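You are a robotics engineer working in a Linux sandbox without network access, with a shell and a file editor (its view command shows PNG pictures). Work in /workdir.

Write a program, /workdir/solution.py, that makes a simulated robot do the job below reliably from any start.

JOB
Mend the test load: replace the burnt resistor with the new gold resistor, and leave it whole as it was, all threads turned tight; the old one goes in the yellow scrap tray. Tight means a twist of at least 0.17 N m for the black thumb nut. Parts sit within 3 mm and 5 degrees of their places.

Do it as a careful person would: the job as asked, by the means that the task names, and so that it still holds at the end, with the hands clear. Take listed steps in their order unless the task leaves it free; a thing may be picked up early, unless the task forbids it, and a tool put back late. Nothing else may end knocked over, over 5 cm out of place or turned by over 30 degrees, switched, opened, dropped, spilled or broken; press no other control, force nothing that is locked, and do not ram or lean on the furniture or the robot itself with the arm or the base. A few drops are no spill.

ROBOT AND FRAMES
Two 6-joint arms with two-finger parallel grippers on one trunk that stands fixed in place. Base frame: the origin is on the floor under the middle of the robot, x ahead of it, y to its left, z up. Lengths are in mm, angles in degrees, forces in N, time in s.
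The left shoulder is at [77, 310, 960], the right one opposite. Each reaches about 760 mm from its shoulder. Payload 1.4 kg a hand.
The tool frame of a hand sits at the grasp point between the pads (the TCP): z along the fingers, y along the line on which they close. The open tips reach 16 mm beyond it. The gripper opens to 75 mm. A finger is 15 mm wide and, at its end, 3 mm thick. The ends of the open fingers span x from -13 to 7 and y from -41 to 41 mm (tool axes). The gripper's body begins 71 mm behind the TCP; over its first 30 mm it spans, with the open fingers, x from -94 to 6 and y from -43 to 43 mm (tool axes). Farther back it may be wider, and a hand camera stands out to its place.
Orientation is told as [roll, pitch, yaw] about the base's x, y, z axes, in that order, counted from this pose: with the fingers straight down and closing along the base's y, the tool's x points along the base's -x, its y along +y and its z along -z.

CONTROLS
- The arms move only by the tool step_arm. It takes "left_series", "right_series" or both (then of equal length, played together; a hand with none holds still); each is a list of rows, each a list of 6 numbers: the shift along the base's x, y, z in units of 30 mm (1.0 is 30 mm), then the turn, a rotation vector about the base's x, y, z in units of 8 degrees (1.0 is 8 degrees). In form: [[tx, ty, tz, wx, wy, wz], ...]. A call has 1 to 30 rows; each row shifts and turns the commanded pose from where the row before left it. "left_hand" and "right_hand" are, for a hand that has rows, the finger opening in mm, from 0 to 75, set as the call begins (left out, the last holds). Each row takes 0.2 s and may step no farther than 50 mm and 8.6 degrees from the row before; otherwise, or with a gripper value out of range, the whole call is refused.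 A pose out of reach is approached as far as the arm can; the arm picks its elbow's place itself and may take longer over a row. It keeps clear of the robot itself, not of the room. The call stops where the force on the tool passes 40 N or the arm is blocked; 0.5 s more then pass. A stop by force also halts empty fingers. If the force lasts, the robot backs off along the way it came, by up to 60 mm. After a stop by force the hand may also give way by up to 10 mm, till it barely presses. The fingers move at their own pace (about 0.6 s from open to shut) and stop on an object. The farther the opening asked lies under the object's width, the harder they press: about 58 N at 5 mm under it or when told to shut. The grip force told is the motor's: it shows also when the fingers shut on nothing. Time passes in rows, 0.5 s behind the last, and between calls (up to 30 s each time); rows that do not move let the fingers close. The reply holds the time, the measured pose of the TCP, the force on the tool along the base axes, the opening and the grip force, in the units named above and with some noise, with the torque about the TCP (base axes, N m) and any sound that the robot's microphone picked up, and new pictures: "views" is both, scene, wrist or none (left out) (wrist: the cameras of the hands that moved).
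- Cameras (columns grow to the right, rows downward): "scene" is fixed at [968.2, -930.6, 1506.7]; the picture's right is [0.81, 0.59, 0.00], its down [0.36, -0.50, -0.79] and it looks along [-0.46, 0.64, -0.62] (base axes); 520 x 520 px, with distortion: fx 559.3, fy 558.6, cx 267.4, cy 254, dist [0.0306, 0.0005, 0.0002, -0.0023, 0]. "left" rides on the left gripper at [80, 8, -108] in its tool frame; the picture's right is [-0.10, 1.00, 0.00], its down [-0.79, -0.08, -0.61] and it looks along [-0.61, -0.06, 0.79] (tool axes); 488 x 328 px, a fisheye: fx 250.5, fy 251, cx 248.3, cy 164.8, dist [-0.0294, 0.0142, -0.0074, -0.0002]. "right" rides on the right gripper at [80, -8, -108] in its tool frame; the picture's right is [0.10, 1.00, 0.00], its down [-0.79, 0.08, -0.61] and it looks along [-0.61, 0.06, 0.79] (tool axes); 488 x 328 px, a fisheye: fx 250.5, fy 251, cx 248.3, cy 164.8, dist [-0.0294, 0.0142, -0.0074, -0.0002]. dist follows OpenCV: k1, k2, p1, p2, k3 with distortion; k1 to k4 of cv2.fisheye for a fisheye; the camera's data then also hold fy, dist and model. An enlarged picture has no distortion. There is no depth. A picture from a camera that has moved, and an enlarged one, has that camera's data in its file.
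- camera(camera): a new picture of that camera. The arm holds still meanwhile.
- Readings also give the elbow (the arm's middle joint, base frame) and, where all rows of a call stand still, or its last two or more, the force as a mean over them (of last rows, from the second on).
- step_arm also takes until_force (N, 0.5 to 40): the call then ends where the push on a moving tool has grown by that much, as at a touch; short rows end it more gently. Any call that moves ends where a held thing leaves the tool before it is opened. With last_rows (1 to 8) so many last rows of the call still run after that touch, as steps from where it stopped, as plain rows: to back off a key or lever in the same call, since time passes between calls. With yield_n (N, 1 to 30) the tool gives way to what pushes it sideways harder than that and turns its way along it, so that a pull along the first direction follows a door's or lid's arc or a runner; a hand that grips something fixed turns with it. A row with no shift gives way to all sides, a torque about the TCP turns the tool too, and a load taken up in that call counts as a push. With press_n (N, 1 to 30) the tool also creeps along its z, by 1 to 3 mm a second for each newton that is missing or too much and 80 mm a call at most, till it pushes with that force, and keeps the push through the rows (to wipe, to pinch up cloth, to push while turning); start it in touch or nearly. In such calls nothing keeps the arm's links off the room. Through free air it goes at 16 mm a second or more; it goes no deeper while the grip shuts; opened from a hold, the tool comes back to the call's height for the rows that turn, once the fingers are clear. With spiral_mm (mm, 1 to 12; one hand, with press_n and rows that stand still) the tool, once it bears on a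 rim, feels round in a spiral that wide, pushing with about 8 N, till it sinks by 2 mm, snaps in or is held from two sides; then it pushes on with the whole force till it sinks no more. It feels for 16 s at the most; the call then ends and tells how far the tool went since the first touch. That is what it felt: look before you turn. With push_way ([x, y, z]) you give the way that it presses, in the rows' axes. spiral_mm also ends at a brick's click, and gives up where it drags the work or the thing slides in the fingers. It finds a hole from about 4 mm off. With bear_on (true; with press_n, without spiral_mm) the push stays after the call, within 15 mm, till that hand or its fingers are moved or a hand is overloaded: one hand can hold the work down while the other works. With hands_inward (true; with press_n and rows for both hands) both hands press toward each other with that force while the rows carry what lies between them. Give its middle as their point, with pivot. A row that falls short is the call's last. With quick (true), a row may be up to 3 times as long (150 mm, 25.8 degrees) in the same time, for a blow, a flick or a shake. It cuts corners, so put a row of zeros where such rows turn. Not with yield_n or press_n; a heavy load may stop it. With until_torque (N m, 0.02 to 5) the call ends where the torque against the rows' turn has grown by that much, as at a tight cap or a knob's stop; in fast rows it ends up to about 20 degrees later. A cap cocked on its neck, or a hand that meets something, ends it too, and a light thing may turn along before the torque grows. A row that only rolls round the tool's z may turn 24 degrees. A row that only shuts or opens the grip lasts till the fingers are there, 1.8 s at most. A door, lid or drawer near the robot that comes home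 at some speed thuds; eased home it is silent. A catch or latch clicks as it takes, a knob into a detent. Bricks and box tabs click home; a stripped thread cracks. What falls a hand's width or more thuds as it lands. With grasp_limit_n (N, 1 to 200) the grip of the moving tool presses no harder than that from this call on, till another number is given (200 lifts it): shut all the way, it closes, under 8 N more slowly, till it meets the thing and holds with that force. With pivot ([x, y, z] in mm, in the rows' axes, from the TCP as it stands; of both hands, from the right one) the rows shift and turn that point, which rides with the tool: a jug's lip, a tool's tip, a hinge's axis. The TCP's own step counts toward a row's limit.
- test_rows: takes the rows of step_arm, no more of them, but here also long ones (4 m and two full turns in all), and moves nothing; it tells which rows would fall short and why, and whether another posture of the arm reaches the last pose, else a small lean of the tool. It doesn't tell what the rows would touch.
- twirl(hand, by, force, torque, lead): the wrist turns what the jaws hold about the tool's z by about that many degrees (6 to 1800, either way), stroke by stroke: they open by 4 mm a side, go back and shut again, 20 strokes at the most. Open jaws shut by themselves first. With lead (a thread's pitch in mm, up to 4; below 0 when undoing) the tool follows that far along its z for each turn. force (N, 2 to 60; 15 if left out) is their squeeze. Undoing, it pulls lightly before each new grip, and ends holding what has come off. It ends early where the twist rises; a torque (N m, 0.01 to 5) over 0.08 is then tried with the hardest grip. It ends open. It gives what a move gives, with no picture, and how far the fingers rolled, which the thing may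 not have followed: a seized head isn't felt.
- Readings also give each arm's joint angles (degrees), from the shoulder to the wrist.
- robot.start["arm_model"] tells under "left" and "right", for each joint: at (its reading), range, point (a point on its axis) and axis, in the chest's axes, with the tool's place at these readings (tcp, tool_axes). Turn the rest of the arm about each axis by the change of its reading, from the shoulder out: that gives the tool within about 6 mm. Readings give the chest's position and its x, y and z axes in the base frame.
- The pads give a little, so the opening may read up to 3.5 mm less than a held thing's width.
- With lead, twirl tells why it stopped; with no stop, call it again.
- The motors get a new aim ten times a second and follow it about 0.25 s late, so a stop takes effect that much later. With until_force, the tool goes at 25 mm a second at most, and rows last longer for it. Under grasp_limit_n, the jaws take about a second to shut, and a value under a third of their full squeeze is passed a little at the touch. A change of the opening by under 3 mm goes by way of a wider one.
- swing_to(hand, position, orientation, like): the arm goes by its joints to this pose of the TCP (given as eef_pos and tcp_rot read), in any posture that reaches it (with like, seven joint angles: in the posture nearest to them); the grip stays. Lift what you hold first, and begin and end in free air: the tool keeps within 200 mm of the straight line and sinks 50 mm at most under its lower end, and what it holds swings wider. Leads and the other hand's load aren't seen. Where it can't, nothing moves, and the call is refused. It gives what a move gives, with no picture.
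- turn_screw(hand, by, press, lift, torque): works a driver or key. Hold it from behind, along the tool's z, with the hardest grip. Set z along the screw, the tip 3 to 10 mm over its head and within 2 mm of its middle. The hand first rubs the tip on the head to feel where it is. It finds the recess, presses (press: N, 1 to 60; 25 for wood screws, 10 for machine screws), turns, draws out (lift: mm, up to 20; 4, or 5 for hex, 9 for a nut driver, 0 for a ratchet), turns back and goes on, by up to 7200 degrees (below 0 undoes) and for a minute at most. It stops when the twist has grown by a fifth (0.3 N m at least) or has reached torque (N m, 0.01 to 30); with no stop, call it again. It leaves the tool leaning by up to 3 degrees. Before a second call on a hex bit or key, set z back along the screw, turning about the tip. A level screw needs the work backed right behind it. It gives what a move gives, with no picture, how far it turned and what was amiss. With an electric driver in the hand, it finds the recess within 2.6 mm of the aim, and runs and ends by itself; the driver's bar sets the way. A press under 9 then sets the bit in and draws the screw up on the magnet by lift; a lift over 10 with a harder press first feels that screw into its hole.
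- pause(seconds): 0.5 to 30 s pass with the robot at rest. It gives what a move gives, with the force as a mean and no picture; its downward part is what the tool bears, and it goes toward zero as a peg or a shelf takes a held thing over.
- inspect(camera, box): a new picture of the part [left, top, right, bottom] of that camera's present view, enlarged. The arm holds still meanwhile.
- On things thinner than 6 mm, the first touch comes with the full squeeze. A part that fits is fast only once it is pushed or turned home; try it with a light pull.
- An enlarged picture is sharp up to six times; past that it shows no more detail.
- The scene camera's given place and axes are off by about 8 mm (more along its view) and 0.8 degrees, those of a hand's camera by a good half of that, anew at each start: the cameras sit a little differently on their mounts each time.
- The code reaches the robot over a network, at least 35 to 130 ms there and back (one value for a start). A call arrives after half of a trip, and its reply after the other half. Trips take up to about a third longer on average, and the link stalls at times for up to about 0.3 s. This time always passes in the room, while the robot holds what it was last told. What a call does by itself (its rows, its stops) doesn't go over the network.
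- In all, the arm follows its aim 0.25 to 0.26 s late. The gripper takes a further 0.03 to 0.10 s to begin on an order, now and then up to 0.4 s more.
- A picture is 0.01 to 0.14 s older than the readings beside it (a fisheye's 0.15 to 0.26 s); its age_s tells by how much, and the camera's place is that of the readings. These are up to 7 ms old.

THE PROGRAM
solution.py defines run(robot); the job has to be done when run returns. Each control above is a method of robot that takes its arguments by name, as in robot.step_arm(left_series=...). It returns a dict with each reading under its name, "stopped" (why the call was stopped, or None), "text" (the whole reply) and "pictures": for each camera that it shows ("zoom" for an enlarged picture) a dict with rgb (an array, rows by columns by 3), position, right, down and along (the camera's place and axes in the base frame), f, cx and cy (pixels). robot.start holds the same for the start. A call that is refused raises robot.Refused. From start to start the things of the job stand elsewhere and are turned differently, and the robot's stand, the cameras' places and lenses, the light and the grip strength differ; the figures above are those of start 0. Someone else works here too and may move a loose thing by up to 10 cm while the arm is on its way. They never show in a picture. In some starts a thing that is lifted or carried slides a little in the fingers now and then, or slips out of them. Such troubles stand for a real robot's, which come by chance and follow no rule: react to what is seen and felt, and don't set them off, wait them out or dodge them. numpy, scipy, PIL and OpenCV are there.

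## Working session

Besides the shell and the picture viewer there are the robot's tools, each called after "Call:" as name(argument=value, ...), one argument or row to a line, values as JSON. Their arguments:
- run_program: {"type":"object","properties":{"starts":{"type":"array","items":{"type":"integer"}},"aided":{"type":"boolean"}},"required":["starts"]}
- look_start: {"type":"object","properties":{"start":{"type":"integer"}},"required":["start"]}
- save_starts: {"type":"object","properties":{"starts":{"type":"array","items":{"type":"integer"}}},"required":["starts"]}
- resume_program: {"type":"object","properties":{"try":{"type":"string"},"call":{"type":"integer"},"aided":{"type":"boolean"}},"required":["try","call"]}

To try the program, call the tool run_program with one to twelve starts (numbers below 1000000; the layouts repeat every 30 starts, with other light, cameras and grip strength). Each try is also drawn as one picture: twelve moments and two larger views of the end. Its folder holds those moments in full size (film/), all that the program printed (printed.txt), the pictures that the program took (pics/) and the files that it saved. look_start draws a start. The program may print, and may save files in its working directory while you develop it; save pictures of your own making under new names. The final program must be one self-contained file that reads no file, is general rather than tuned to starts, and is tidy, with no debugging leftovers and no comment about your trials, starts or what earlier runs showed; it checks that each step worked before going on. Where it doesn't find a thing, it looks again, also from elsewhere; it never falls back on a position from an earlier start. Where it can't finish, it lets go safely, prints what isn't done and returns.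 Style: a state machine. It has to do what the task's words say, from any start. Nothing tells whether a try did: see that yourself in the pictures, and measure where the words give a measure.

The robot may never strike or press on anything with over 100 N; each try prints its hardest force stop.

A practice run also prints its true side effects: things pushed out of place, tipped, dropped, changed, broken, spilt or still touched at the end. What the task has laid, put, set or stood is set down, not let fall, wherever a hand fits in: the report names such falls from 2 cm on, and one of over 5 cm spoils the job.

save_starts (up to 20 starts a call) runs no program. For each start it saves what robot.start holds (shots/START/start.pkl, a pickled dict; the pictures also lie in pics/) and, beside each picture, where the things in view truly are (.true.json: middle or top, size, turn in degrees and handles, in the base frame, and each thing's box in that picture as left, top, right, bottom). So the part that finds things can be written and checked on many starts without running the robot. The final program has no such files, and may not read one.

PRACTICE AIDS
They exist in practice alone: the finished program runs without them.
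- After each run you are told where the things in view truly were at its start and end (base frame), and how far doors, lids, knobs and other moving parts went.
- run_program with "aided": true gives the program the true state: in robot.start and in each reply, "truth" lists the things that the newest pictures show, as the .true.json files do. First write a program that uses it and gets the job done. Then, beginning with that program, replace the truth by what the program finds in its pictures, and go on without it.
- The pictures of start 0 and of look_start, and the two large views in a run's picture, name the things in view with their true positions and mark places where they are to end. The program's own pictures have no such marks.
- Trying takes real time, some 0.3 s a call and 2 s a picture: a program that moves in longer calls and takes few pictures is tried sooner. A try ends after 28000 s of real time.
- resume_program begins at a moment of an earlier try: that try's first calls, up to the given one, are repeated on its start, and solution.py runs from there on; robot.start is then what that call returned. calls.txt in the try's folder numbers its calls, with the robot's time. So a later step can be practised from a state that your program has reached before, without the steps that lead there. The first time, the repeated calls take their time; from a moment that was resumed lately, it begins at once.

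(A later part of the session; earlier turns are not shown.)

Call:
run_program(
  starts=[132,133,134,135,136,137,138,139,140,141,142,143],
)

```text
start 132: the program ran to its end; ended at 1190 s after 776 calls; force stops 0; side effects: none; picture: runs/025_start132/film.png
truly, at the start (base frame, mm): black heat sink middle [410.0, 100.0, 844.0], turned -90.0 degrees; red vented cover middle [410.0, 100.0, 864.0], turned -90.0 degrees; gold resistor middle [382.0, 269.0, 818.0], turned -105.0 degrees; black thumb nut middle [410.0, 172.0, 863.0], turned -90.0 degrees; black thumb nut middle [410.0, 28.0, 863.0], turned -90.0 degrees; scrap tray top [410.0, -75.0, 812.0], turned -90.0 degrees; flux pen middle [526.0, -285.0, 806.0], turned -88.0 degrees; flux brush middle [581.0, -153.0, 806.0], turned -10.0 degrees; yellow scrap tray middle [410.0, -75.0, 821.0], turned -90.0 degrees; blue heat mat middle [600.0, -285.0, 801.0], turned -90.0 degrees; blue repair board middle [605.0, -285.0, 804.0], turned -90.0 degrees; alcohol dispenser middle [690.0, -135.0, 842.0], turned -90.0 degrees; test load case middle [410.0, 100.0, 835.0], turned -90.0 degrees; clogged fume filter middle [730.0, -272.0, 882.0], turned -90.0 degrees; teal kit board middle [400.0, 100.0, 806.0], turned -90.0 degrees; fume fan middle [750.0, -272.0, 869.0], turned -90.0 degrees
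truly, at the end (base frame, mm): black heat sink middle [410.0, 99.0, 844.0], turned -90.0 degrees; red vented cover middle [410.0, 99.0, 864.0], turned -90.0 degrees; gold resistor middle [410.0, 141.0, 826.0], turned -90.0 degrees; gold resistor middle [410.0, 99.0, 826.0], turned -90.0 degrees; gold resistor middle [410.0, 57.0, 826.0], turned -90.0 degrees; black thumb nut middle [411.0, 171.0, 863.0], turned 55.0 degrees; black thumb nut middle [410.0, 27.0, 863.0], turned 114.0 degrees; burnt resistor middle [410.0, -78.0, 822.0], turned -135.0 degrees; scrap tray top [410.0, -76.0, 812.0], turned -90.0 degrees; test load case middle [410.0, 99.0, 835.0], turned -90.0 degrees; teal kit board middle [400.0, 100.0, 806.0], turned -90.0 degrees; yellow scrap tray middle [410.0, -76.0, 821.0], turned -90.0 degrees; test load leaflet middle [397.0, -489.0, 933.0], turned -91.0 degrees; coin cell marked C middle [565.0, 328.0, 802.0], turned 30.0 degrees; coin cell marked B middle [553.0, 364.0, 802.0], turned 30.0 degrees; dark red radio development board middle [698.0, 105.0, 808.0], turned 2.0 degrees
truly, parts that move: tester contact arm turns from -40 (shut) to 0 (open) degrees: -40 at the start, -40 to -40 on the way, -40 at the end; power source slide switch slides from 0 (shut) to 3 (open) mm: 0 at the start, 0 to 0 on the way, 0 at the end; HALT key slides from 0 (shut) to 2 (open) mm: -0 at the start, -0 to -0 on the way, -0 at the end
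Could not fit the new resistor: the new resistor does not come into line
Could not fit the new resistor: the new resistor does not come into line
The test load is mended.

start 133: the program ran to its end; ended at 1285 s after 829 calls; force stops 0; side effects: none; picture: runs/025_start133/film.png
truly, at the start (base frame, mm): black heat sink middle [460.0, 50.0, 844.0], turned -90.0 degrees; red vented cover middle [460.0, 50.0, 864.0], turned -90.0 degrees; gold resistor middle [460.0, 92.0, 826.0], turned -90.0 degrees; gold resistor middle [480.0, 242.0, 818.0], turned -38.0 degrees; gold resistor middle [460.0, 8.0, 826.0], turned -90.0 degrees; black thumb nut middle [460.0, 122.0, 863.0], turned -90.0 degrees; black thumb nut middle [460.0, -22.0, 863.0], turned -90.0 degrees; burnt resistor middle [460.0, 50.0, 826.0], turned -90.0 degrees; scrap tray top [469.0, -121.0, 812.0], turned -112.0 degrees; test load case middle [460.0, 50.0, 835.0], turned -90.0 degrees; teal kit board middle [450.0, 50.0, 806.0], turned -90.0 degrees; yellow scrap tray middle [469.0, -121.0, 821.0], turned -112.0 degrees; coin cell marked C middle [615.0, 278.0, 802.0], turned 30.0 degrees; test load leaflet middle [440.0, -474.0, 933.0], turned -94.0 degrees
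truly, at the end (base frame, mm): black heat sink middle [461.0, 51.0, 844.0], turned -90.0 degrees; red vented cover middle [461.0, 50.0, 864.0], turned -90.0 degrees; gold resistor middle [460.0, 92.0, 826.0], turned -90.0 degrees; gold resistor middle [460.0, 50.0, 826.0], turned -90.0 degrees; gold resistor middle [460.0, 8.0, 826.0], turned -90.0 degrees; black thumb nut middle [461.0, 122.0, 863.0], turned -41.0 degrees; black thumb nut middle [460.0, -22.0, 863.0], turned -38.0 degrees; burnt resistor middle [472.0, -124.0, 822.0], turned -142.0 degrees; scrap tray top [469.0, -121.0, 812.0], turned -112.0 degrees; test load case middle [460.0, 50.0, 835.0], turned -90.0 degrees; teal kit board middle [450.0, 50.0, 806.0], turned -90.0 degrees; yellow scrap tray middle [469.0, -121.0, 821.0], turned -112.0 degrees; test load leaflet middle [440.0, -474.0, 933.0], turned -94.0 degrees; coin cell marked C middle [615.0, 278.0, 802.0], turned 30.0 degrees; coin cell marked B middle [603.0, 314.0, 802.0], turned 30.0 degrees; coin cell marked A middle [615.0, 350.0, 802.0], turned 30.0 degrees
truly, parts that move: development board RESET button slides from 0 (shut) to 1 (open) mm: -0 at the start, -0 to -0 on the way, -0 at the end; tester contact arm turns from -40 (shut) to 0 (open) degrees: -40 at the start, -40 to -40 on the way, -40 at the end; power source slide switch slides from 0 (shut) to 3 (open) mm: 0 at the start, 0 to 0 on the way, 0 at the end; BTN0 button slides from 0 (shut) to 1 (open) mm: -0 at the start, -0 to -0 on the way, -0 at the end
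Could not take off the right thumb nut: the fingers lost the nut
The test load is mended.

start 134: the program ran to its end; ended at 1212 s after 747 calls; force stops 0; side effects: none; picture: runs/025_start134/film.png
truly, at the start (base frame, mm): black heat sink middle [360.0, 100.0, 844.0], turned -90.0 degrees; red vented cover middle [360.0, 100.0, 864.0], turned -90.0 degrees; gold resistor middle [360.0, 142.0, 826.0], turned -90.0 degrees; gold resistor middle [260.0, 123.0, 817.0], turned -94.0 degrees; gold resistor middle [360.0, 58.0, 826.0], turned -90.0 degrees; black thumb nut middle [360.0, 172.0, 863.0], turned -90.0 degrees; black thumb nut middle [360.0, 28.0, 863.0], turned -90.0 degrees; burnt resistor middle [360.0, 100.0, 826.0], turned -90.0 degrees; scrap tray top [360.0, -75.0, 812.0], turned -90.0 degrees; test load case middle [360.0, 100.0, 835.0], turned -90.0 degrees; yellow scrap tray middle [360.0, -75.0, 821.0], turned -90.0 degrees; teal kit board middle [350.0, 100.0, 806.0], turned -90.0 degrees; coin cell marked C middle [515.0, 328.0, 802.0], turned 30.0 degrees; coin cell marked B middle [503.0, 364.0, 802.0], turned 30.0 degrees; flux brush middle [531.0, -154.0, 806.0], turned -10.0 degrees; flux pen middle [476.0, -286.0, 806.0], turned -88.0 degrees
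truly, at the end (base frame, mm): black heat sink middle [361.0, 100.0, 844.0], turned -90.0 degrees; red vented cover middle [361.0, 99.0, 864.0], turned -90.0 degrees; gold resistor middle [360.0, 141.0, 826.0], turned -90.0 degrees; gold resistor middle [360.0, 99.0, 826.0], turned -90.0 degrees; gold resistor middle [360.0, 57.0, 826.0], turned -90.0 degrees; black thumb nut middle [361.0, 171.0, 863.0], turned 83.0 degrees; black thumb nut middle [360.0, 27.0, 863.0], turned 28.0 degrees; burnt resistor middle [360.0, -79.0, 822.0], turned -135.0 degrees; scrap tray top [360.0, -76.0, 812.0], turned -90.0 degrees; test load case middle [360.0, 99.0, 835.0], turned -90.0 degrees; teal kit board middle [350.0, 100.0, 806.0], turned -90.0 degrees; test load leaflet middle [344.0, -421.0, 933.0], turned -90.0 degrees; yellow scrap tray middle [360.0, -76.0, 821.0], turned -90.0 degrees; coin cell marked C middle [515.0, 328.0, 802.0], turned 30.0 degrees; coin cell marked B middle [503.0, 364.0, 802.0], turned 30.0 degrees; flux pen middle [476.0, -286.0, 806.0], turned -88.0 degrees
truly, parts that move: tester contact arm turns from -40 (shut) to 0 (open) degrees: -40 at the start, -40 to -40 on the way, -40 at the end; BTN0 button slides from 0 (shut) to 1 (open) mm: -0 at the start, -0 to -0 on the way, -0 at the end; power source slide switch slides from 0 (shut) to 3 (open) mm: 0 at the start, 0 to 0 on the way, 0 at the end
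Could not fit the cover: stopped in row 11 (left hand): the held thing left the tool; the commanded pose is now the measured one
The test load is mended.

start 135: the program ran to its end; ended at 1180 s after 754 calls; force stops 0; side effects: none; picture: runs/025_start135/film.png
truly, at the start (base frame, mm): black heat sink middle [410.0, 0.0, 844.0], turned -90.0 degrees; red vented cover middle [410.0, 0.0, 864.0], turned -90.0 degrees; gold resistor middle [410.0, 42.0, 826.0], turned -90.0 degrees; gold resistor middle [439.0, 143.0, 818.0], turned -179.0 degrees; gold resistor middle [410.0, -42.0, 826.0], turned -90.0 degrees; black thumb nut middle [410.0, 72.0, 863.0], turned -90.0 degrees; black thumb nut middle [410.0, -72.0, 863.0], turned -90.0 degrees; burnt resistor middle [410.0, 0.0, 826.0], turned -90.0 degrees; scrap tray top [410.0, -175.0, 812.0], turned -90.0 degrees; yellow scrap tray middle [410.0, -175.0, 821.0], turned -90.0 degrees; test load case middle [410.0, 0.0, 835.0], turned -90.0 degrees; teal kit board middle [400.0, 0.0, 806.0], turned -90.0 degrees; coin cell marked B middle [553.0, 264.0, 802.0], turned 30.0 degrees; coin cell marked A middle [565.0, 300.0, 802.0], turned 30.0 degrees; coin cell marked C middle [565.0, 228.0, 802.0], turned 30.0 degrees; coin cell tester middle [590.0, 420.0, 811.0], turned -90.0 degrees
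truly, at the end (base frame, mm): black heat sink middle [410.0, -1.0, 844.0], turned -90.0 degrees; red vented cover middle [411.0, -1.0, 864.0], turned -90.0 degrees; gold resistor middle [411.0, 41.0, 826.0], turned -90.0 degrees; gold resistor middle [410.0, -1.0, 826.0], turned -90.0 degrees; gold resistor middle [410.0, -43.0, 826.0], turned -90.0 degrees; black thumb nut middle [411.0, 71.0, 863.0], turned 50.0 degrees; black thumb nut middle [410.0, -73.0, 863.0], turned 14.0 degrees; burnt resistor middle [410.0, -179.0, 822.0], turned -150.0 degrees; scrap tray top [410.0, -175.0, 812.0], turned -90.0 degrees; test load case middle [410.0, -1.0, 835.0], turned -90.0 degrees; teal kit board middle [400.0, 0.0, 806.0], turned -90.0 degrees; yellow scrap tray middle [410.0, -175.0, 821.0], turned -90.0 degrees; coin cell marked C middle [565.0, 228.0, 802.0], turned 30.0 degrees; coin cell marked B middle [553.0, 264.0, 802.0], turned 30.0 degrees; test load leaflet middle [388.0, -571.0, 933.0], turned -89.0 degrees; coin cell marked A middle [565.0, 300.0, 802.0], turned 30.0 degrees
truly, parts that move: tester contact arm turns from -40 (shut) to 0 (open) degrees: -40 at the start, -40 to -40 on the way, -40 at the end; power source slide switch slides from 0 (shut) to 3 (open) mm: 0 at the start, 0 to 0 on the way, 0 at the end; BTN1 button slides from 0 (shut) to 1 (open) mm: -0 at the start, -0 to -0 on the way, -0 at the end; BTN0 button slides from 0 (shut) to 1 (open) mm: -0 at the start, -0 to -0 on the way, -0 at the end
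The test load is mended.

start 136: the program ran to its end; ended at 1360 s after 858 calls; force stops 0; side effects: none; picture: runs/025_start136/film.png
truly, at the start (base frame, mm): black heat sink middle [510.0, 150.0, 844.0], turned -90.0 degrees; red vented cover middle [510.0, 150.0, 864.0], turned -90.0 degrees; gold resistor middle [510.0, 192.0, 826.0], turned -90.0 degrees; gold resistor middle [604.0, 119.0, 815.0], turned -53.0 degrees; gold resistor middle [510.0, 108.0, 826.0], turned -90.0 degrees; black thumb nut middle [510.0, 222.0, 863.0], turned -90.0 degrees; black thumb nut middle [510.0, 78.0, 863.0], turned -90.0 degrees; burnt resistor middle [510.0, 150.0, 826.0], turned -90.0 degrees; scrap tray top [510.0, -25.0, 812.0], turned -90.0 degrees; test load leaflet middle [504.0, -429.0, 933.0], turned -90.0 degrees; test load case middle [510.0, 150.0, 835.0], turned -90.0 degrees; teal kit board middle [500.0, 150.0, 806.0], turned -90.0 degrees; flux pen middle [626.0, -235.0, 806.0], turned -88.0 degrees; yellow scrap tray middle [510.0, -25.0, 821.0], turned -90.0 degrees; blue heat mat middle [700.0, -235.0, 801.0], turned -90.0 degrees; blue repair board middle [705.0, -235.0, 804.0], turned -90.0 degrees
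truly, at the end (base frame, mm): black heat sink middle [510.0, 150.0, 844.0], turned -90.0 degrees; red vented cover middle [511.0, 149.0, 864.0], turned -90.0 degrees; gold resistor middle [511.0, 191.0, 826.0], turned -90.0 degrees; gold resistor middle [511.0, 149.0, 826.0], turned -91.0 degrees; gold resistor middle [510.0, 107.0, 826.0], turned -90.0 degrees; black thumb nut middle [511.0, 221.0, 863.0], turned -45.0 degrees; black thumb nut middle [510.0, 77.0, 863.0], turned -42.0 degrees; burnt resistor middle [512.0, -28.0, 822.0], turned -135.0 degrees; scrap tray top [510.0, -25.0, 812.0], turned -90.0 degrees; test load case middle [511.0, 149.0, 835.0], turned -90.0 degrees; teal kit board middle [500.0, 150.0, 806.0], turned -90.0 degrees; test load leaflet middle [504.0, -429.0, 933.0], turned -90.0 degrees; yellow scrap tray middle [510.0, -25.0, 821.0], turned -90.0 degrees; flux pen middle [626.0, -235.0, 806.0], turned -88.0 degrees; coin cell marked C middle [665.0, 378.0, 802.0], turned 30.0 degrees; coin cell marked B middle [653.0, 414.0, 802.0], turned 30.0 degrees
truly, parts that move: tester contact arm turns from -40 (shut) to 0 (open) degrees: -40 at the start, -40 to -40 on the way, -40 at the end; power source slide switch slides from 0 (shut) to 3 (open) mm: 0 at the start, 0 to 0 on the way, 0 at the end; BTN0 button slides from 0 (shut) to 1 (open) mm: -0 at the start, -0 to -0 on the way, -0 at the end
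Could not fit the new resistor: there is no way to take hold of the new resistor
Could not fit the new resistor: the fingers met something
Could not fit the right thumb nut: the right thumb nut does not show where it should be
The test load is mended.

start 137: the program ran to its end; ended at 1172 s after 718 calls; force stops 0; side effects: none; picture: runs/025_start137/film.png
truly, at the start (base frame, mm): black heat sink middle [410.0, 0.0, 844.0], turned -90.0 degrees; red vented cover middle [410.0, 0.0, 864.0], turned -90.0 degrees; gold resistor middle [322.0, 103.0, 818.0], turned -145.0 degrees; black thumb nut middle [410.0, 72.0, 863.0], turned -90.0 degrees; black thumb nut middle [410.0, -72.0, 863.0], turned -90.0 degrees; scrap tray top [410.0, -175.0, 812.0], turned -90.0 degrees; yellow scrap tray middle [410.0, -175.0, 821.0], turned -90.0 degrees; test load case middle [410.0, 0.0, 835.0], turned -90.0 degrees; teal kit board middle [400.0, 0.0, 806.0], turned -90.0 degrees; coin cell marked C middle [565.0, 228.0, 802.0], turned 30.0 degrees; coin cell marked B middle [553.0, 264.0, 802.0], turned 30.0 degrees; coin cell marked A middle [565.0, 300.0, 802.0], turned 30.0 degrees; flux brush middle [581.0, -254.0, 806.0], turned -10.0 degrees; flux pen middle [526.0, -386.0, 806.0], turned -88.0 degrees
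truly, at the end (base frame, mm): black heat sink middle [410.0, -1.0, 844.0], turned -90.0 degrees; red vented cover middle [410.0, 0.0, 864.0], turned -90.0 degrees; gold resistor middle [410.0, 41.0, 826.0], turned -90.0 degrees; gold resistor middle [410.0, -1.0, 826.0], turned -90.0 degrees; gold resistor middle [410.0, -43.0, 826.0], turned -90.0 degrees; black thumb nut middle [410.0, 71.0, 863.0], turned 66.0 degrees; black thumb nut middle [410.0, -73.0, 863.0], turned 36.0 degrees; burnt resistor middle [412.0, -181.0, 822.0], turned -150.0 degrees; scrap tray top [410.0, -176.0, 812.0], turned -90.0 degrees; test load case middle [410.0, -1.0, 835.0], turned -90.0 degrees; teal kit board middle [400.0, 0.0, 806.0], turned -90.0 degrees; yellow scrap tray middle [410.0, -176.0, 821.0], turned -90.0 degrees; coin cell marked C middle [565.0, 228.0, 802.0], turned 30.0 degrees; coin cell marked B middle [553.0, 264.0, 802.0], turned 30.0 degrees; test load leaflet middle [401.0, -560.0, 933.0], turned -90.0 degrees; coin cell marked A middle [565.0, 300.0, 802.0], turned 30.0 degrees
truly, parts that move: power source slide switch slides from 0 (shut) to 3 (open) mm: 0 at the start, 0 to 0 on the way, 0 at the end; tester contact arm turns from -40 (shut) to 0 (open) degrees: -40 at the start, -40 to -40 on the way, -40 at the end; BTN0 button slides from 0 (shut) to 1 (open) mm: -0 at the start, -0 to -0 on the way, -0 at the end; BTN1 button slides from 0 (shut) to 1 (open) mm: -0 at the start, -0 to -0 on the way, -0 at the end
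The test load is mended.

start 138: the program ran to its end; ended at 1495 s after 911 calls; force stops 0; side effects: none; picture: runs/025_start138/film.png
truly, at the start (base frame, mm): black heat sink middle [510.0, 100.0, 844.0], turned -90.0 degrees; red vented cover middle [510.0, 100.0, 864.0], turned -90.0 degrees; gold resistor middle [510.0, 142.0, 826.0], turned -90.0 degrees; gold resistor middle [513.0, 358.0, 809.0], turned 142.0 degrees; gold resistor middle [510.0, 58.0, 826.0], turned -90.0 degrees; black thumb nut middle [510.0, 172.0, 863.0], turned -90.0 degrees; black thumb nut middle [510.0, 28.0, 863.0], turned -90.0 degrees; burnt resistor middle [510.0, 100.0, 826.0], turned -90.0 degrees; scrap tray top [510.0, -75.0, 812.0], turned -90.0 degrees; test load leaflet middle [500.0, -483.0, 933.0], turned -90.0 degrees; test load case middle [510.0, 100.0, 835.0], turned -90.0 degrees; teal kit board middle [500.0, 100.0, 806.0], turned -90.0 degrees; yellow scrap tray middle [510.0, -75.0, 821.0], turned -90.0 degrees; flux pen middle [626.0, -285.0, 806.0], turned -88.0 degrees; blue heat mat middle [700.0, -285.0, 801.0], turned -90.0 degrees; blue repair board middle [705.0, -285.0, 804.0], turned -90.0 degrees
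truly, at the end (base frame, mm): black heat sink middle [511.0, 99.0, 844.0], turned -90.0 degrees; red vented cover middle [511.0, 99.0, 864.0], turned -90.0 degrees; gold resistor middle [510.0, 142.0, 826.0], turned -90.0 degrees; gold resistor middle [510.0, 100.0, 826.0], turned -91.0 degrees; gold resistor middle [510.0, 58.0, 826.0], turned -90.0 degrees; black thumb nut middle [510.0, 172.0, 863.0], turned -58.0 degrees; black thumb nut middle [510.0, 28.0, 863.0], turned 43.0 degrees; burnt resistor middle [510.0, -80.0, 822.0], turned -135.0 degrees; scrap tray top [510.0, -75.0, 812.0], turned -90.0 degrees; test load case middle [510.0, 100.0, 835.0], turned -90.0 degrees; teal kit board middle [500.0, 100.0, 806.0], turned -90.0 degrees; test load leaflet middle [500.0, -483.0, 933.0], turned -90.0 degrees; yellow scrap tray middle [510.0, -75.0, 821.0], turned -90.0 degrees; flux pen middle [626.0, -285.0, 806.0], turned -88.0 degrees; coin cell marked C middle [665.0, 328.0, 802.0], turned 30.0 degrees; coin cell marked B middle [653.0, 364.0, 802.0], turned 30.0 degrees
truly, parts that move: tester contact arm turns from -40 (shut) to 0 (open) degrees: -40 at the start, -40 to -40 on the way, -40 at the end; BTN0 button slides from 0 (shut) to 1 (open) mm: -0 at the start, -0 to -0 on the way, -0 at the end; power source slide switch slides from 0 (shut) to 3 (open) mm: 0 at the start, 0 to 0 on the way, 0 at the end; METER key slides from 0 (shut) to 2 (open) mm: -0 at the start, -0 to -0 on the way, -0 at the end; LOG key slides from 0 (shut) to 2 (open) mm: -0 at the start, -0 to -0 on the way, -0 at the end
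Could not fit the new resistor: the fingers do not hold the new resistor
Could not fit the new resistor: stopped in row 2 (left hand): the held thing left the tool; the commanded pose is now the measured one
Could not fit the heat sink: the heat sink does not show where it should be
Could not fit the heat sink: there is no way to take hold of the heat sink
Could not fit the heat sink: there is no way to take hold of the heat sink
The test load is mended.

start 139: the program ran to its end; ended at 1321 s after 826 calls; force stops 0; side effects: none; picture: runs/025_start139/film.png
truly, at the start (base frame, mm): black heat sink middle [460.0, 50.0, 844.0], turned -90.0 degrees; red vented cover middle [460.0, 50.0, 864.0], turned -90.0 degrees; gold resistor middle [485.0, 264.0, 818.0], turned 19.0 degrees; gold resistor middle [460.0, 8.0, 826.0], turned -90.0 degrees; black thumb nut middle [460.0, 122.0, 863.0], turned -90.0 degrees; black thumb nut middle [460.0, -22.0, 863.0], turned -90.0 degrees; scrap tray top [460.0, -125.0, 812.0], turned -90.0 degrees; yellow scrap tray middle [460.0, -125.0, 821.0], turned -90.0 degrees; test load case middle [460.0, 50.0, 835.0], turned -90.0 degrees; teal kit board middle [450.0, 50.0, 806.0], turned -90.0 degrees; coin cell marked A middle [615.0, 350.0, 802.0], turned 30.0 degrees; coin cell marked B middle [603.0, 314.0, 802.0], turned 30.0 degrees; tester contact arm middle [650.0, 494.0, 834.0], turned to -40.0 degrees (shut -40.0, open 0.0); coin cell tester middle [640.0, 470.0, 811.0], turned -90.0 degrees; flux pen middle [576.0, -336.0, 806.0], turned -88.0 degrees
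truly, at the end (base frame, mm): black heat sink middle [461.0, 50.0, 844.0], turned -90.0 degrees; red vented cover middle [460.0, 48.0, 864.0], turned -90.0 degrees; gold resistor middle [461.0, 91.0, 826.0], turned -90.0 degrees; gold resistor middle [461.0, 49.0, 826.0], turned -90.0 degrees; gold resistor middle [460.0, 7.0, 826.0], turned -90.0 degrees; black thumb nut middle [461.0, 121.0, 863.0], turned 74.0 degrees; black thumb nut middle [460.0, -23.0, 863.0], turned 32.0 degrees; burnt resistor middle [460.0, -130.0, 822.0], turned -135.0 degrees; scrap tray top [460.0, -125.0, 812.0], turned -90.0 degrees; test load case middle [461.0, 49.0, 835.0], turned -90.0 degrees; teal kit board middle [450.0, 50.0, 806.0], turned -90.0 degrees; yellow scrap tray middle [460.0, -125.0, 821.0], turned -90.0 degrees; coin cell marked C middle [615.0, 278.0, 802.0], turned 30.0 degrees; coin cell marked B middle [603.0, 314.0, 802.0], turned 30.0 degrees; test load leaflet middle [441.0, -556.0, 933.0], turned -91.0 degrees; coin cell marked A middle [615.0, 350.0, 802.0], turned 30.0 degrees
truly, parts that move: tester contact arm turns from -40 (shut) to 0 (open) degrees: -40 at the start, -40 to -40 on the way, -40 at the end; BTN1 button slides from 0 (shut) to 1 (open) mm: -0 at the start, -0 to -0 on the way, -0 at the end; SAVE key slides from 0 (shut) to 2 (open) mm: -0 at the start, -0 to -0 on the way, -0 at the end; power source slide switch slides from 0 (shut) to 3 (open) mm: 0 at the start, 0 to 0 on the way, 0 at the end; BTN0 button slides from 0 (shut) to 1 (open) mm: -0 at the start, -0 to -0 on the way, -0 at the end
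Could not fit the heat sink: the heat sink does not show where it should be
Could not fit the heat sink: stopped in row 8 (left hand): the held thing left the tool; the commanded pose is now the measured one
The test load is mended.

start 140: the program ran to its end; ended at 1291 s after 790 calls; force stops 0; side effects: none; picture: runs/025_start140/film.png
truly, at the start (base frame, mm): black heat sink middle [510.0, 100.0, 844.0], turned -90.0 degrees; red vented cover middle [510.0, 100.0, 864.0], turned -90.0 degrees; gold resistor middle [510.0, 142.0, 826.0], turned -90.0 degrees; gold resistor middle [417.0, 220.0, 818.0], turned 37.0 degrees; gold resistor middle [510.0, 58.0, 826.0], turned -90.0 degrees; black thumb nut middle [510.0, 172.0, 863.0], turned -90.0 degrees; black thumb nut middle [510.0, 28.0, 863.0], turned -90.0 degrees; burnt resistor middle [510.0, 100.0, 826.0], turned -90.0 degrees; scrap tray top [510.0, -75.0, 812.0], turned -90.0 degrees; test load leaflet middle [487.0, -433.0, 933.0], turned -88.0 degrees; test load case middle [510.0, 100.0, 835.0], turned -90.0 degrees; teal kit board middle [500.0, 100.0, 806.0], turned -90.0 degrees; yellow scrap tray middle [510.0, -75.0, 821.0], turned -90.0 degrees; flux pen middle [626.0, -285.0, 806.0], turned -88.0 degrees; blue heat mat middle [700.0, -285.0, 801.0], turned -90.0 degrees; blue repair board middle [705.0, -285.0, 804.0], turned -90.0 degrees
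truly, at the end (base frame, mm): black heat sink middle [511.0, 99.0, 844.0], turned -90.0 degrees; red vented cover middle [509.0, 100.0, 864.0], turned -90.0 degrees; gold resistor middle [510.0, 141.0, 826.0], turned -90.0 degrees; gold resistor middle [510.0, 99.0, 826.0], turned -91.0 degrees; gold resistor middle [510.0, 57.0, 826.0], turned -90.0 degrees; black thumb nut middle [510.0, 171.0, 863.0], turned -36.0 degrees; black thumb nut middle [510.0, 27.0, 863.0], turned -1.0 degrees; burnt resistor middle [512.0, -80.0, 822.0], turned -135.0 degrees; scrap tray top [510.0, -75.0, 812.0], turned -90.0 degrees; test load case middle [510.0, 99.0, 835.0], turned -90.0 degrees; teal kit board middle [500.0, 100.0, 806.0], turned -90.0 degrees; test load leaflet middle [487.0, -433.0, 933.0], turned -88.0 degrees; yellow scrap tray middle [510.0, -75.0, 821.0], turned -90.0 degrees; flux pen middle [626.0, -285.0, 806.0], turned -88.0 degrees; coin cell marked C middle [665.0, 328.0, 802.0], turned 30.0 degrees; coin cell marked B middle [653.0, 364.0, 802.0], turned 30.0 degrees
truly, parts that move: development board RESET button slides from 0 (shut) to 1 (open) mm: -0 at the start, -0 to -0 on the way, -0 at the end; BTN0 button slides from 0 (shut) to 1 (open) mm: -0 at the start, -0 to -0 on the way, -0 at the end; tester contact arm turns from -40 (shut) to 0 (open) degrees: -40 at the start, -40 to -40 on the way, -40 at the end; power source slide switch slides from 0 (shut) to 3 (open) mm: 0 at the start, 0 to 0 on the way, 0 at the end
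Could not fit the new resistor: stopped in row 14 (left hand): the held thing left the tool; the commanded pose is now the measured one
The test load is mended.

start 141: the program ran to its end; ended at 1149 s after 693 calls; force stops 0; side effects: none; picture: runs/025_start141/film.png
truly, at the start (base frame, mm): black heat sink middle [360.0, 100.0, 844.0], turned -90.0 degrees; red vented cover middle [360.0, 100.0, 864.0], turned -90.0 degrees; gold resistor middle [360.0, 142.0, 826.0], turned -90.0 degrees; gold resistor middle [314.0, 310.0, 818.0], turned -13.0 degrees; gold resistor middle [360.0, 58.0, 826.0], turned -90.0 degrees; black thumb nut middle [360.0, 172.0, 863.0], turned -90.0 degrees; black thumb nut middle [360.0, 28.0, 863.0], turned -90.0 degrees; scrap tray top [360.0, -75.0, 812.0], turned -90.0 degrees; flux pen middle [476.0, -285.0, 806.0], turned -88.0 degrees; blue heat mat middle [550.0, -285.0, 801.0], turned -90.0 degrees; blue repair board middle [555.0, -285.0, 804.0], turned -90.0 degrees; flux brush middle [531.0, -153.0, 806.0], turned -10.0 degrees; clogged fume filter middle [680.0, -272.0, 882.0], turned -90.0 degrees; soldering iron cord middle [608.0, -453.0, 807.0]; fume fan middle [700.0, -272.0, 869.0], turned -90.0 degrees; alcohol dispenser middle [640.0, -135.0, 842.0], turned -90.0 degrees
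truly, at the end (base frame, mm): black heat sink middle [361.0, 99.0, 844.0], turned -90.0 degrees; red vented cover middle [360.0, 100.0, 864.0], turned -90.0 degrees; gold resistor middle [361.0, 142.0, 826.0], turned -90.0 degrees; gold resistor middle [360.0, 100.0, 826.0], turned -90.0 degrees; gold resistor middle [360.0, 58.0, 826.0], turned -90.0 degrees; black thumb nut middle [361.0, 172.0, 863.0], turned 63.0 degrees; black thumb nut middle [360.0, 28.0, 863.0], turned 31.0 degrees; burnt resistor middle [359.0, -79.0, 822.0], turned -135.0 degrees; scrap tray top [360.0, -75.0, 812.0], turned -90.0 degrees; flux pen middle [476.0, -285.0, 806.0], turned -88.0 degrees; blue heat mat middle [550.0, -285.0, 801.0], turned -90.0 degrees; blue repair board middle [555.0, -285.0, 804.0], turned -90.0 degrees; flux brush middle [531.0, -153.0, 806.0], turned -10.0 degrees; clogged fume filter middle [680.0, -272.0, 882.0], turned -90.0 degrees; test load case middle [360.0, 100.0, 835.0], turned -90.0 degrees; soldering iron cord middle [608.0, -453.0, 807.0]
truly, parts that move: tester contact arm turns from -40 (shut) to 0 (open) degrees: -40 at the start, -40 to -40 on the way, -40 at the end
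The test load is mended.

start 142: the program ran to its end; ended at 1174 s after 746 calls; force stops 0; side effects: none; picture: runs/025_start142/film.png
truly, at the start (base frame, mm): black heat sink middle [410.0, 150.0, 844.0], turned -90.0 degrees; red vented cover middle [410.0, 150.0, 864.0], turned -90.0 degrees; gold resistor middle [433.0, 295.0, 818.0], turned 89.0 degrees; black thumb nut middle [410.0, 222.0, 863.0], turned -90.0 degrees; black thumb nut middle [410.0, 78.0, 863.0], turned -90.0 degrees; scrap tray top [410.0, -25.0, 812.0], turned -90.0 degrees; test load leaflet middle [387.0, -382.0, 933.0], turned -89.0 degrees; test load case middle [410.0, 150.0, 835.0], turned -90.0 degrees; teal kit board middle [400.0, 150.0, 806.0], turned -90.0 degrees; coin cell marked C middle [565.0, 378.0, 802.0], turned 30.0 degrees; coin cell marked B middle [553.0, 414.0, 802.0], turned 30.0 degrees; yellow scrap tray middle [410.0, -25.0, 821.0], turned -90.0 degrees; coin cell marked A middle [565.0, 450.0, 802.0], turned 30.0 degrees; flux pen middle [526.0, -235.0, 806.0], turned -88.0 degrees
truly, at the end (base frame, mm): black heat sink middle [409.0, 149.0, 844.0], turned -90.0 degrees; red vented cover middle [409.0, 149.0, 864.0], turned -90.0 degrees; gold resistor middle [410.0, 192.0, 826.0], turned -90.0 degrees; gold resistor middle [410.0, 150.0, 826.0], turned -90.0 degrees; gold resistor middle [410.0, 108.0, 826.0], turned -90.0 degrees; black thumb nut middle [410.0, 222.0, 863.0], turned 95.0 degrees; black thumb nut middle [410.0, 78.0, 863.0], turned 48.0 degrees; burnt resistor middle [415.0, -29.0, 822.0], turned -121.0 degrees; scrap tray top [410.0, -25.0, 812.0], turned -90.0 degrees; test load case middle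 [410.0, 150.0, 835.0], turned -90.0 degrees; teal kit board middle [400.0, 150.0, 806.0], turned -90.0 degrees; test load leaflet middle [387.0, -382.0, 933.0], turned -89.0 degrees; yellow scrap tray middle [410.0, -25.0, 821.0], turned -90.0 degrees; coin cell marked C middle [565.0, 378.0, 802.0], turned 30.0 degrees; coin cell marked B middle [553.0, 414.0, 802.0], turned 30.0 degrees; dark red radio development board middle [698.0, 155.0, 808.0], turned 2.0 degrees
truly, parts that move: power source slide switch slides from 0 (shut) to 3 (open) mm: 0 at the start, 0 to 0 on the way, 0 at the end; tester contact arm turns from -40 (shut) to 0 (open) degrees: -40 at the start, -40 to -40 on the way, -40 at the end; HALT key slides from 0 (shut) to 2 (open) mm: -0 at the start, -0 to -0 on the way, -0 at the end
Could not fit the right thumb nut: the fingers do not hold the right thumb nut
The test load is mended.

start 143: the program ran to its end; ended at 1499 s after 931 calls; force stops 0; side effects: none; picture: runs/025_start143/film.png
truly, at the start (base frame, mm): black heat sink middle [410.0, 0.0, 844.0], turned -90.0 degrees; red vented cover middle [410.0, 0.0, 864.0], turned -90.0 degrees; gold resistor middle [310.0, 114.0, 817.0], turned 109.0 degrees; black thumb nut middle [410.0, 72.0, 863.0], turned -90.0 degrees; black thumb nut middle [410.0, -72.0, 863.0], turned -90.0 degrees; scrap tray top [410.0, -175.0, 812.0], turned -90.0 degrees; yellow scrap tray middle [410.0, -175.0, 821.0], turned -90.0 degrees; test load case middle [410.0, 0.0, 835.0], turned -90.0 degrees; teal kit board middle [400.0, 0.0, 806.0], turned -90.0 degrees; coin cell marked B middle [553.0, 264.0, 802.0], turned 30.0 degrees; coin cell marked A middle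 [565.0, 300.0, 802.0], turned 30.0 degrees; coin cell marked C middle [565.0, 228.0, 802.0], turned 30.0 degrees; flux brush middle [581.0, -254.0, 806.0], turned -10.0 degrees; coin cell tester middle [590.0, 420.0, 811.0], turned -90.0 degrees; tester contact arm middle [600.0, 444.0, 834.0], turned to -40.0 degrees (shut -40.0, open 0.0); flux pen middle [526.0, -386.0, 806.0], turned -88.0 degrees
truly, at the end (base frame, mm): black heat sink middle [410.0, 0.0, 844.0], turned -91.0 degrees; red vented cover middle [411.0, 1.0, 864.0], turned -90.0 degrees; gold resistor middle [410.0, 42.0, 826.0], turned -90.0 degrees; gold resistor middle [410.0, 0.0, 826.0], turned -90.0 degrees; gold resistor middle [410.0, -42.0, 826.0], turned -90.0 degrees; black thumb nut middle [411.0, 72.0, 863.0], turned -89.0 degrees; black thumb nut middle [410.0, -72.0, 863.0], turned -57.0 degrees; burnt resistor middle [389.0, -183.0, 822.0], turned -150.0 degrees; scrap tray top [410.0, -175.0, 812.0], turned -90.0 degrees; test load case middle [410.0, 0.0, 835.0], turned -90.0 degrees; teal kit board middle [400.0, 0.0, 806.0], turned -90.0 degrees; yellow scrap tray middle [410.0, -175.0, 821.0], turned -90.0 degrees; coin cell marked C middle [565.0, 228.0, 802.0], turned 30.0 degrees; coin cell marked B middle [553.0, 264.0, 802.0], turned 30.0 degrees; test load leaflet middle [379.0, -578.0, 933.0], turned -92.0 degrees; coin cell marked A middle [565.0, 300.0, 802.0], turned 30.0 degrees
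truly, parts that move: tester contact arm turns from -40 (shut) to 0 (open) degrees: -40 at the start, -40 to -40 on the way, -40 at the end; development board RESET button slides from 0 (shut) to 1 (open) mm: -0 at the start, -0 to -0 on the way, -0 at the end; power source slide switch slides from 0 (shut) to 3 (open) mm: 0 at the start, 0 to 0 on the way, 0 at the end; BTN0 button slides from 0 (shut) to 1 (open) mm: -0 at the start, -0 to -0 on the way, -0 at the end
Could not fit the heat sink: stopped in row 4 (left hand): the held thing left the tool; the commanded pose is now the measured one
Could not fit the heat sink: the case does not show where it should be
Could not fit the cover: stopped in row 8 (left hand): the held thing left the tool; the commanded pose is now the measured one
Could not fit the right thumb nut: the nut does not go down
The test load is mended.
```

```bash
cd /workdir && cat src/[a-z]_*.py | cmp - solution.py && echo same; cp solution.py old/solution_run025_clean.py; ls runs/025_start143 | head -20; ls runs/025_start143/film; tail -40 runs/025_start143/calls.txt | cut -c1-260
```

```text
same
calls.txt
film
film.png
pics
printed.txt
solution.py
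00_0s.png
01_56s.png
02_96s.png
03_159s.png
04_253s.png
05_357s.png
06_549s.png
07_715s.png
08_884s.png
09_1093s.png
10_1280s.png
11_1499s.png
892 1429.9 s step_arm
893 1433.1 s step_arm
894 1433.2 s inspect
895 1433.4 s inspect
896 1436.6 s step_arm
897 1436.7 s inspect
898 1437.8 s step_arm
899 1437.9 s inspect
900 1440.2 s step_arm
901 1440.3 s inspect
902 1442.6 s step_arm
903 1442.7 s inspect
904 1446.4 s step_arm
905 1447.6 s step_arm
906 1451.8 s step_arm
907 1454.0 s step_arm
908 1454.1 s inspect
909 1455.0 s step_arm
910 1459.3 s step_arm
911 1461.5 s step_arm
912 1465.6 s step_arm
913 1467.8 s step_arm
914 1471.9 s step_arm
915 1474.1 s step_arm
916 1478.2 s step_arm
917 1480.4 s step_arm
918 1480.5 s inspect
919 1481.4 s step_arm
920 1485.5 s step_arm
921 1487.7 s step_arm
922 1487.8 s inspect
923 1488.0 s inspect
924 1489.1 s step_arm
925 1491.1 s step_arm
926 1491.8 s step_arm
927 1492.6 s step_arm
928 1493.6 s step_arm
929 1494.8 s step_arm
930 1496.4 s step_arm
931 1498.8 s step_arm
```

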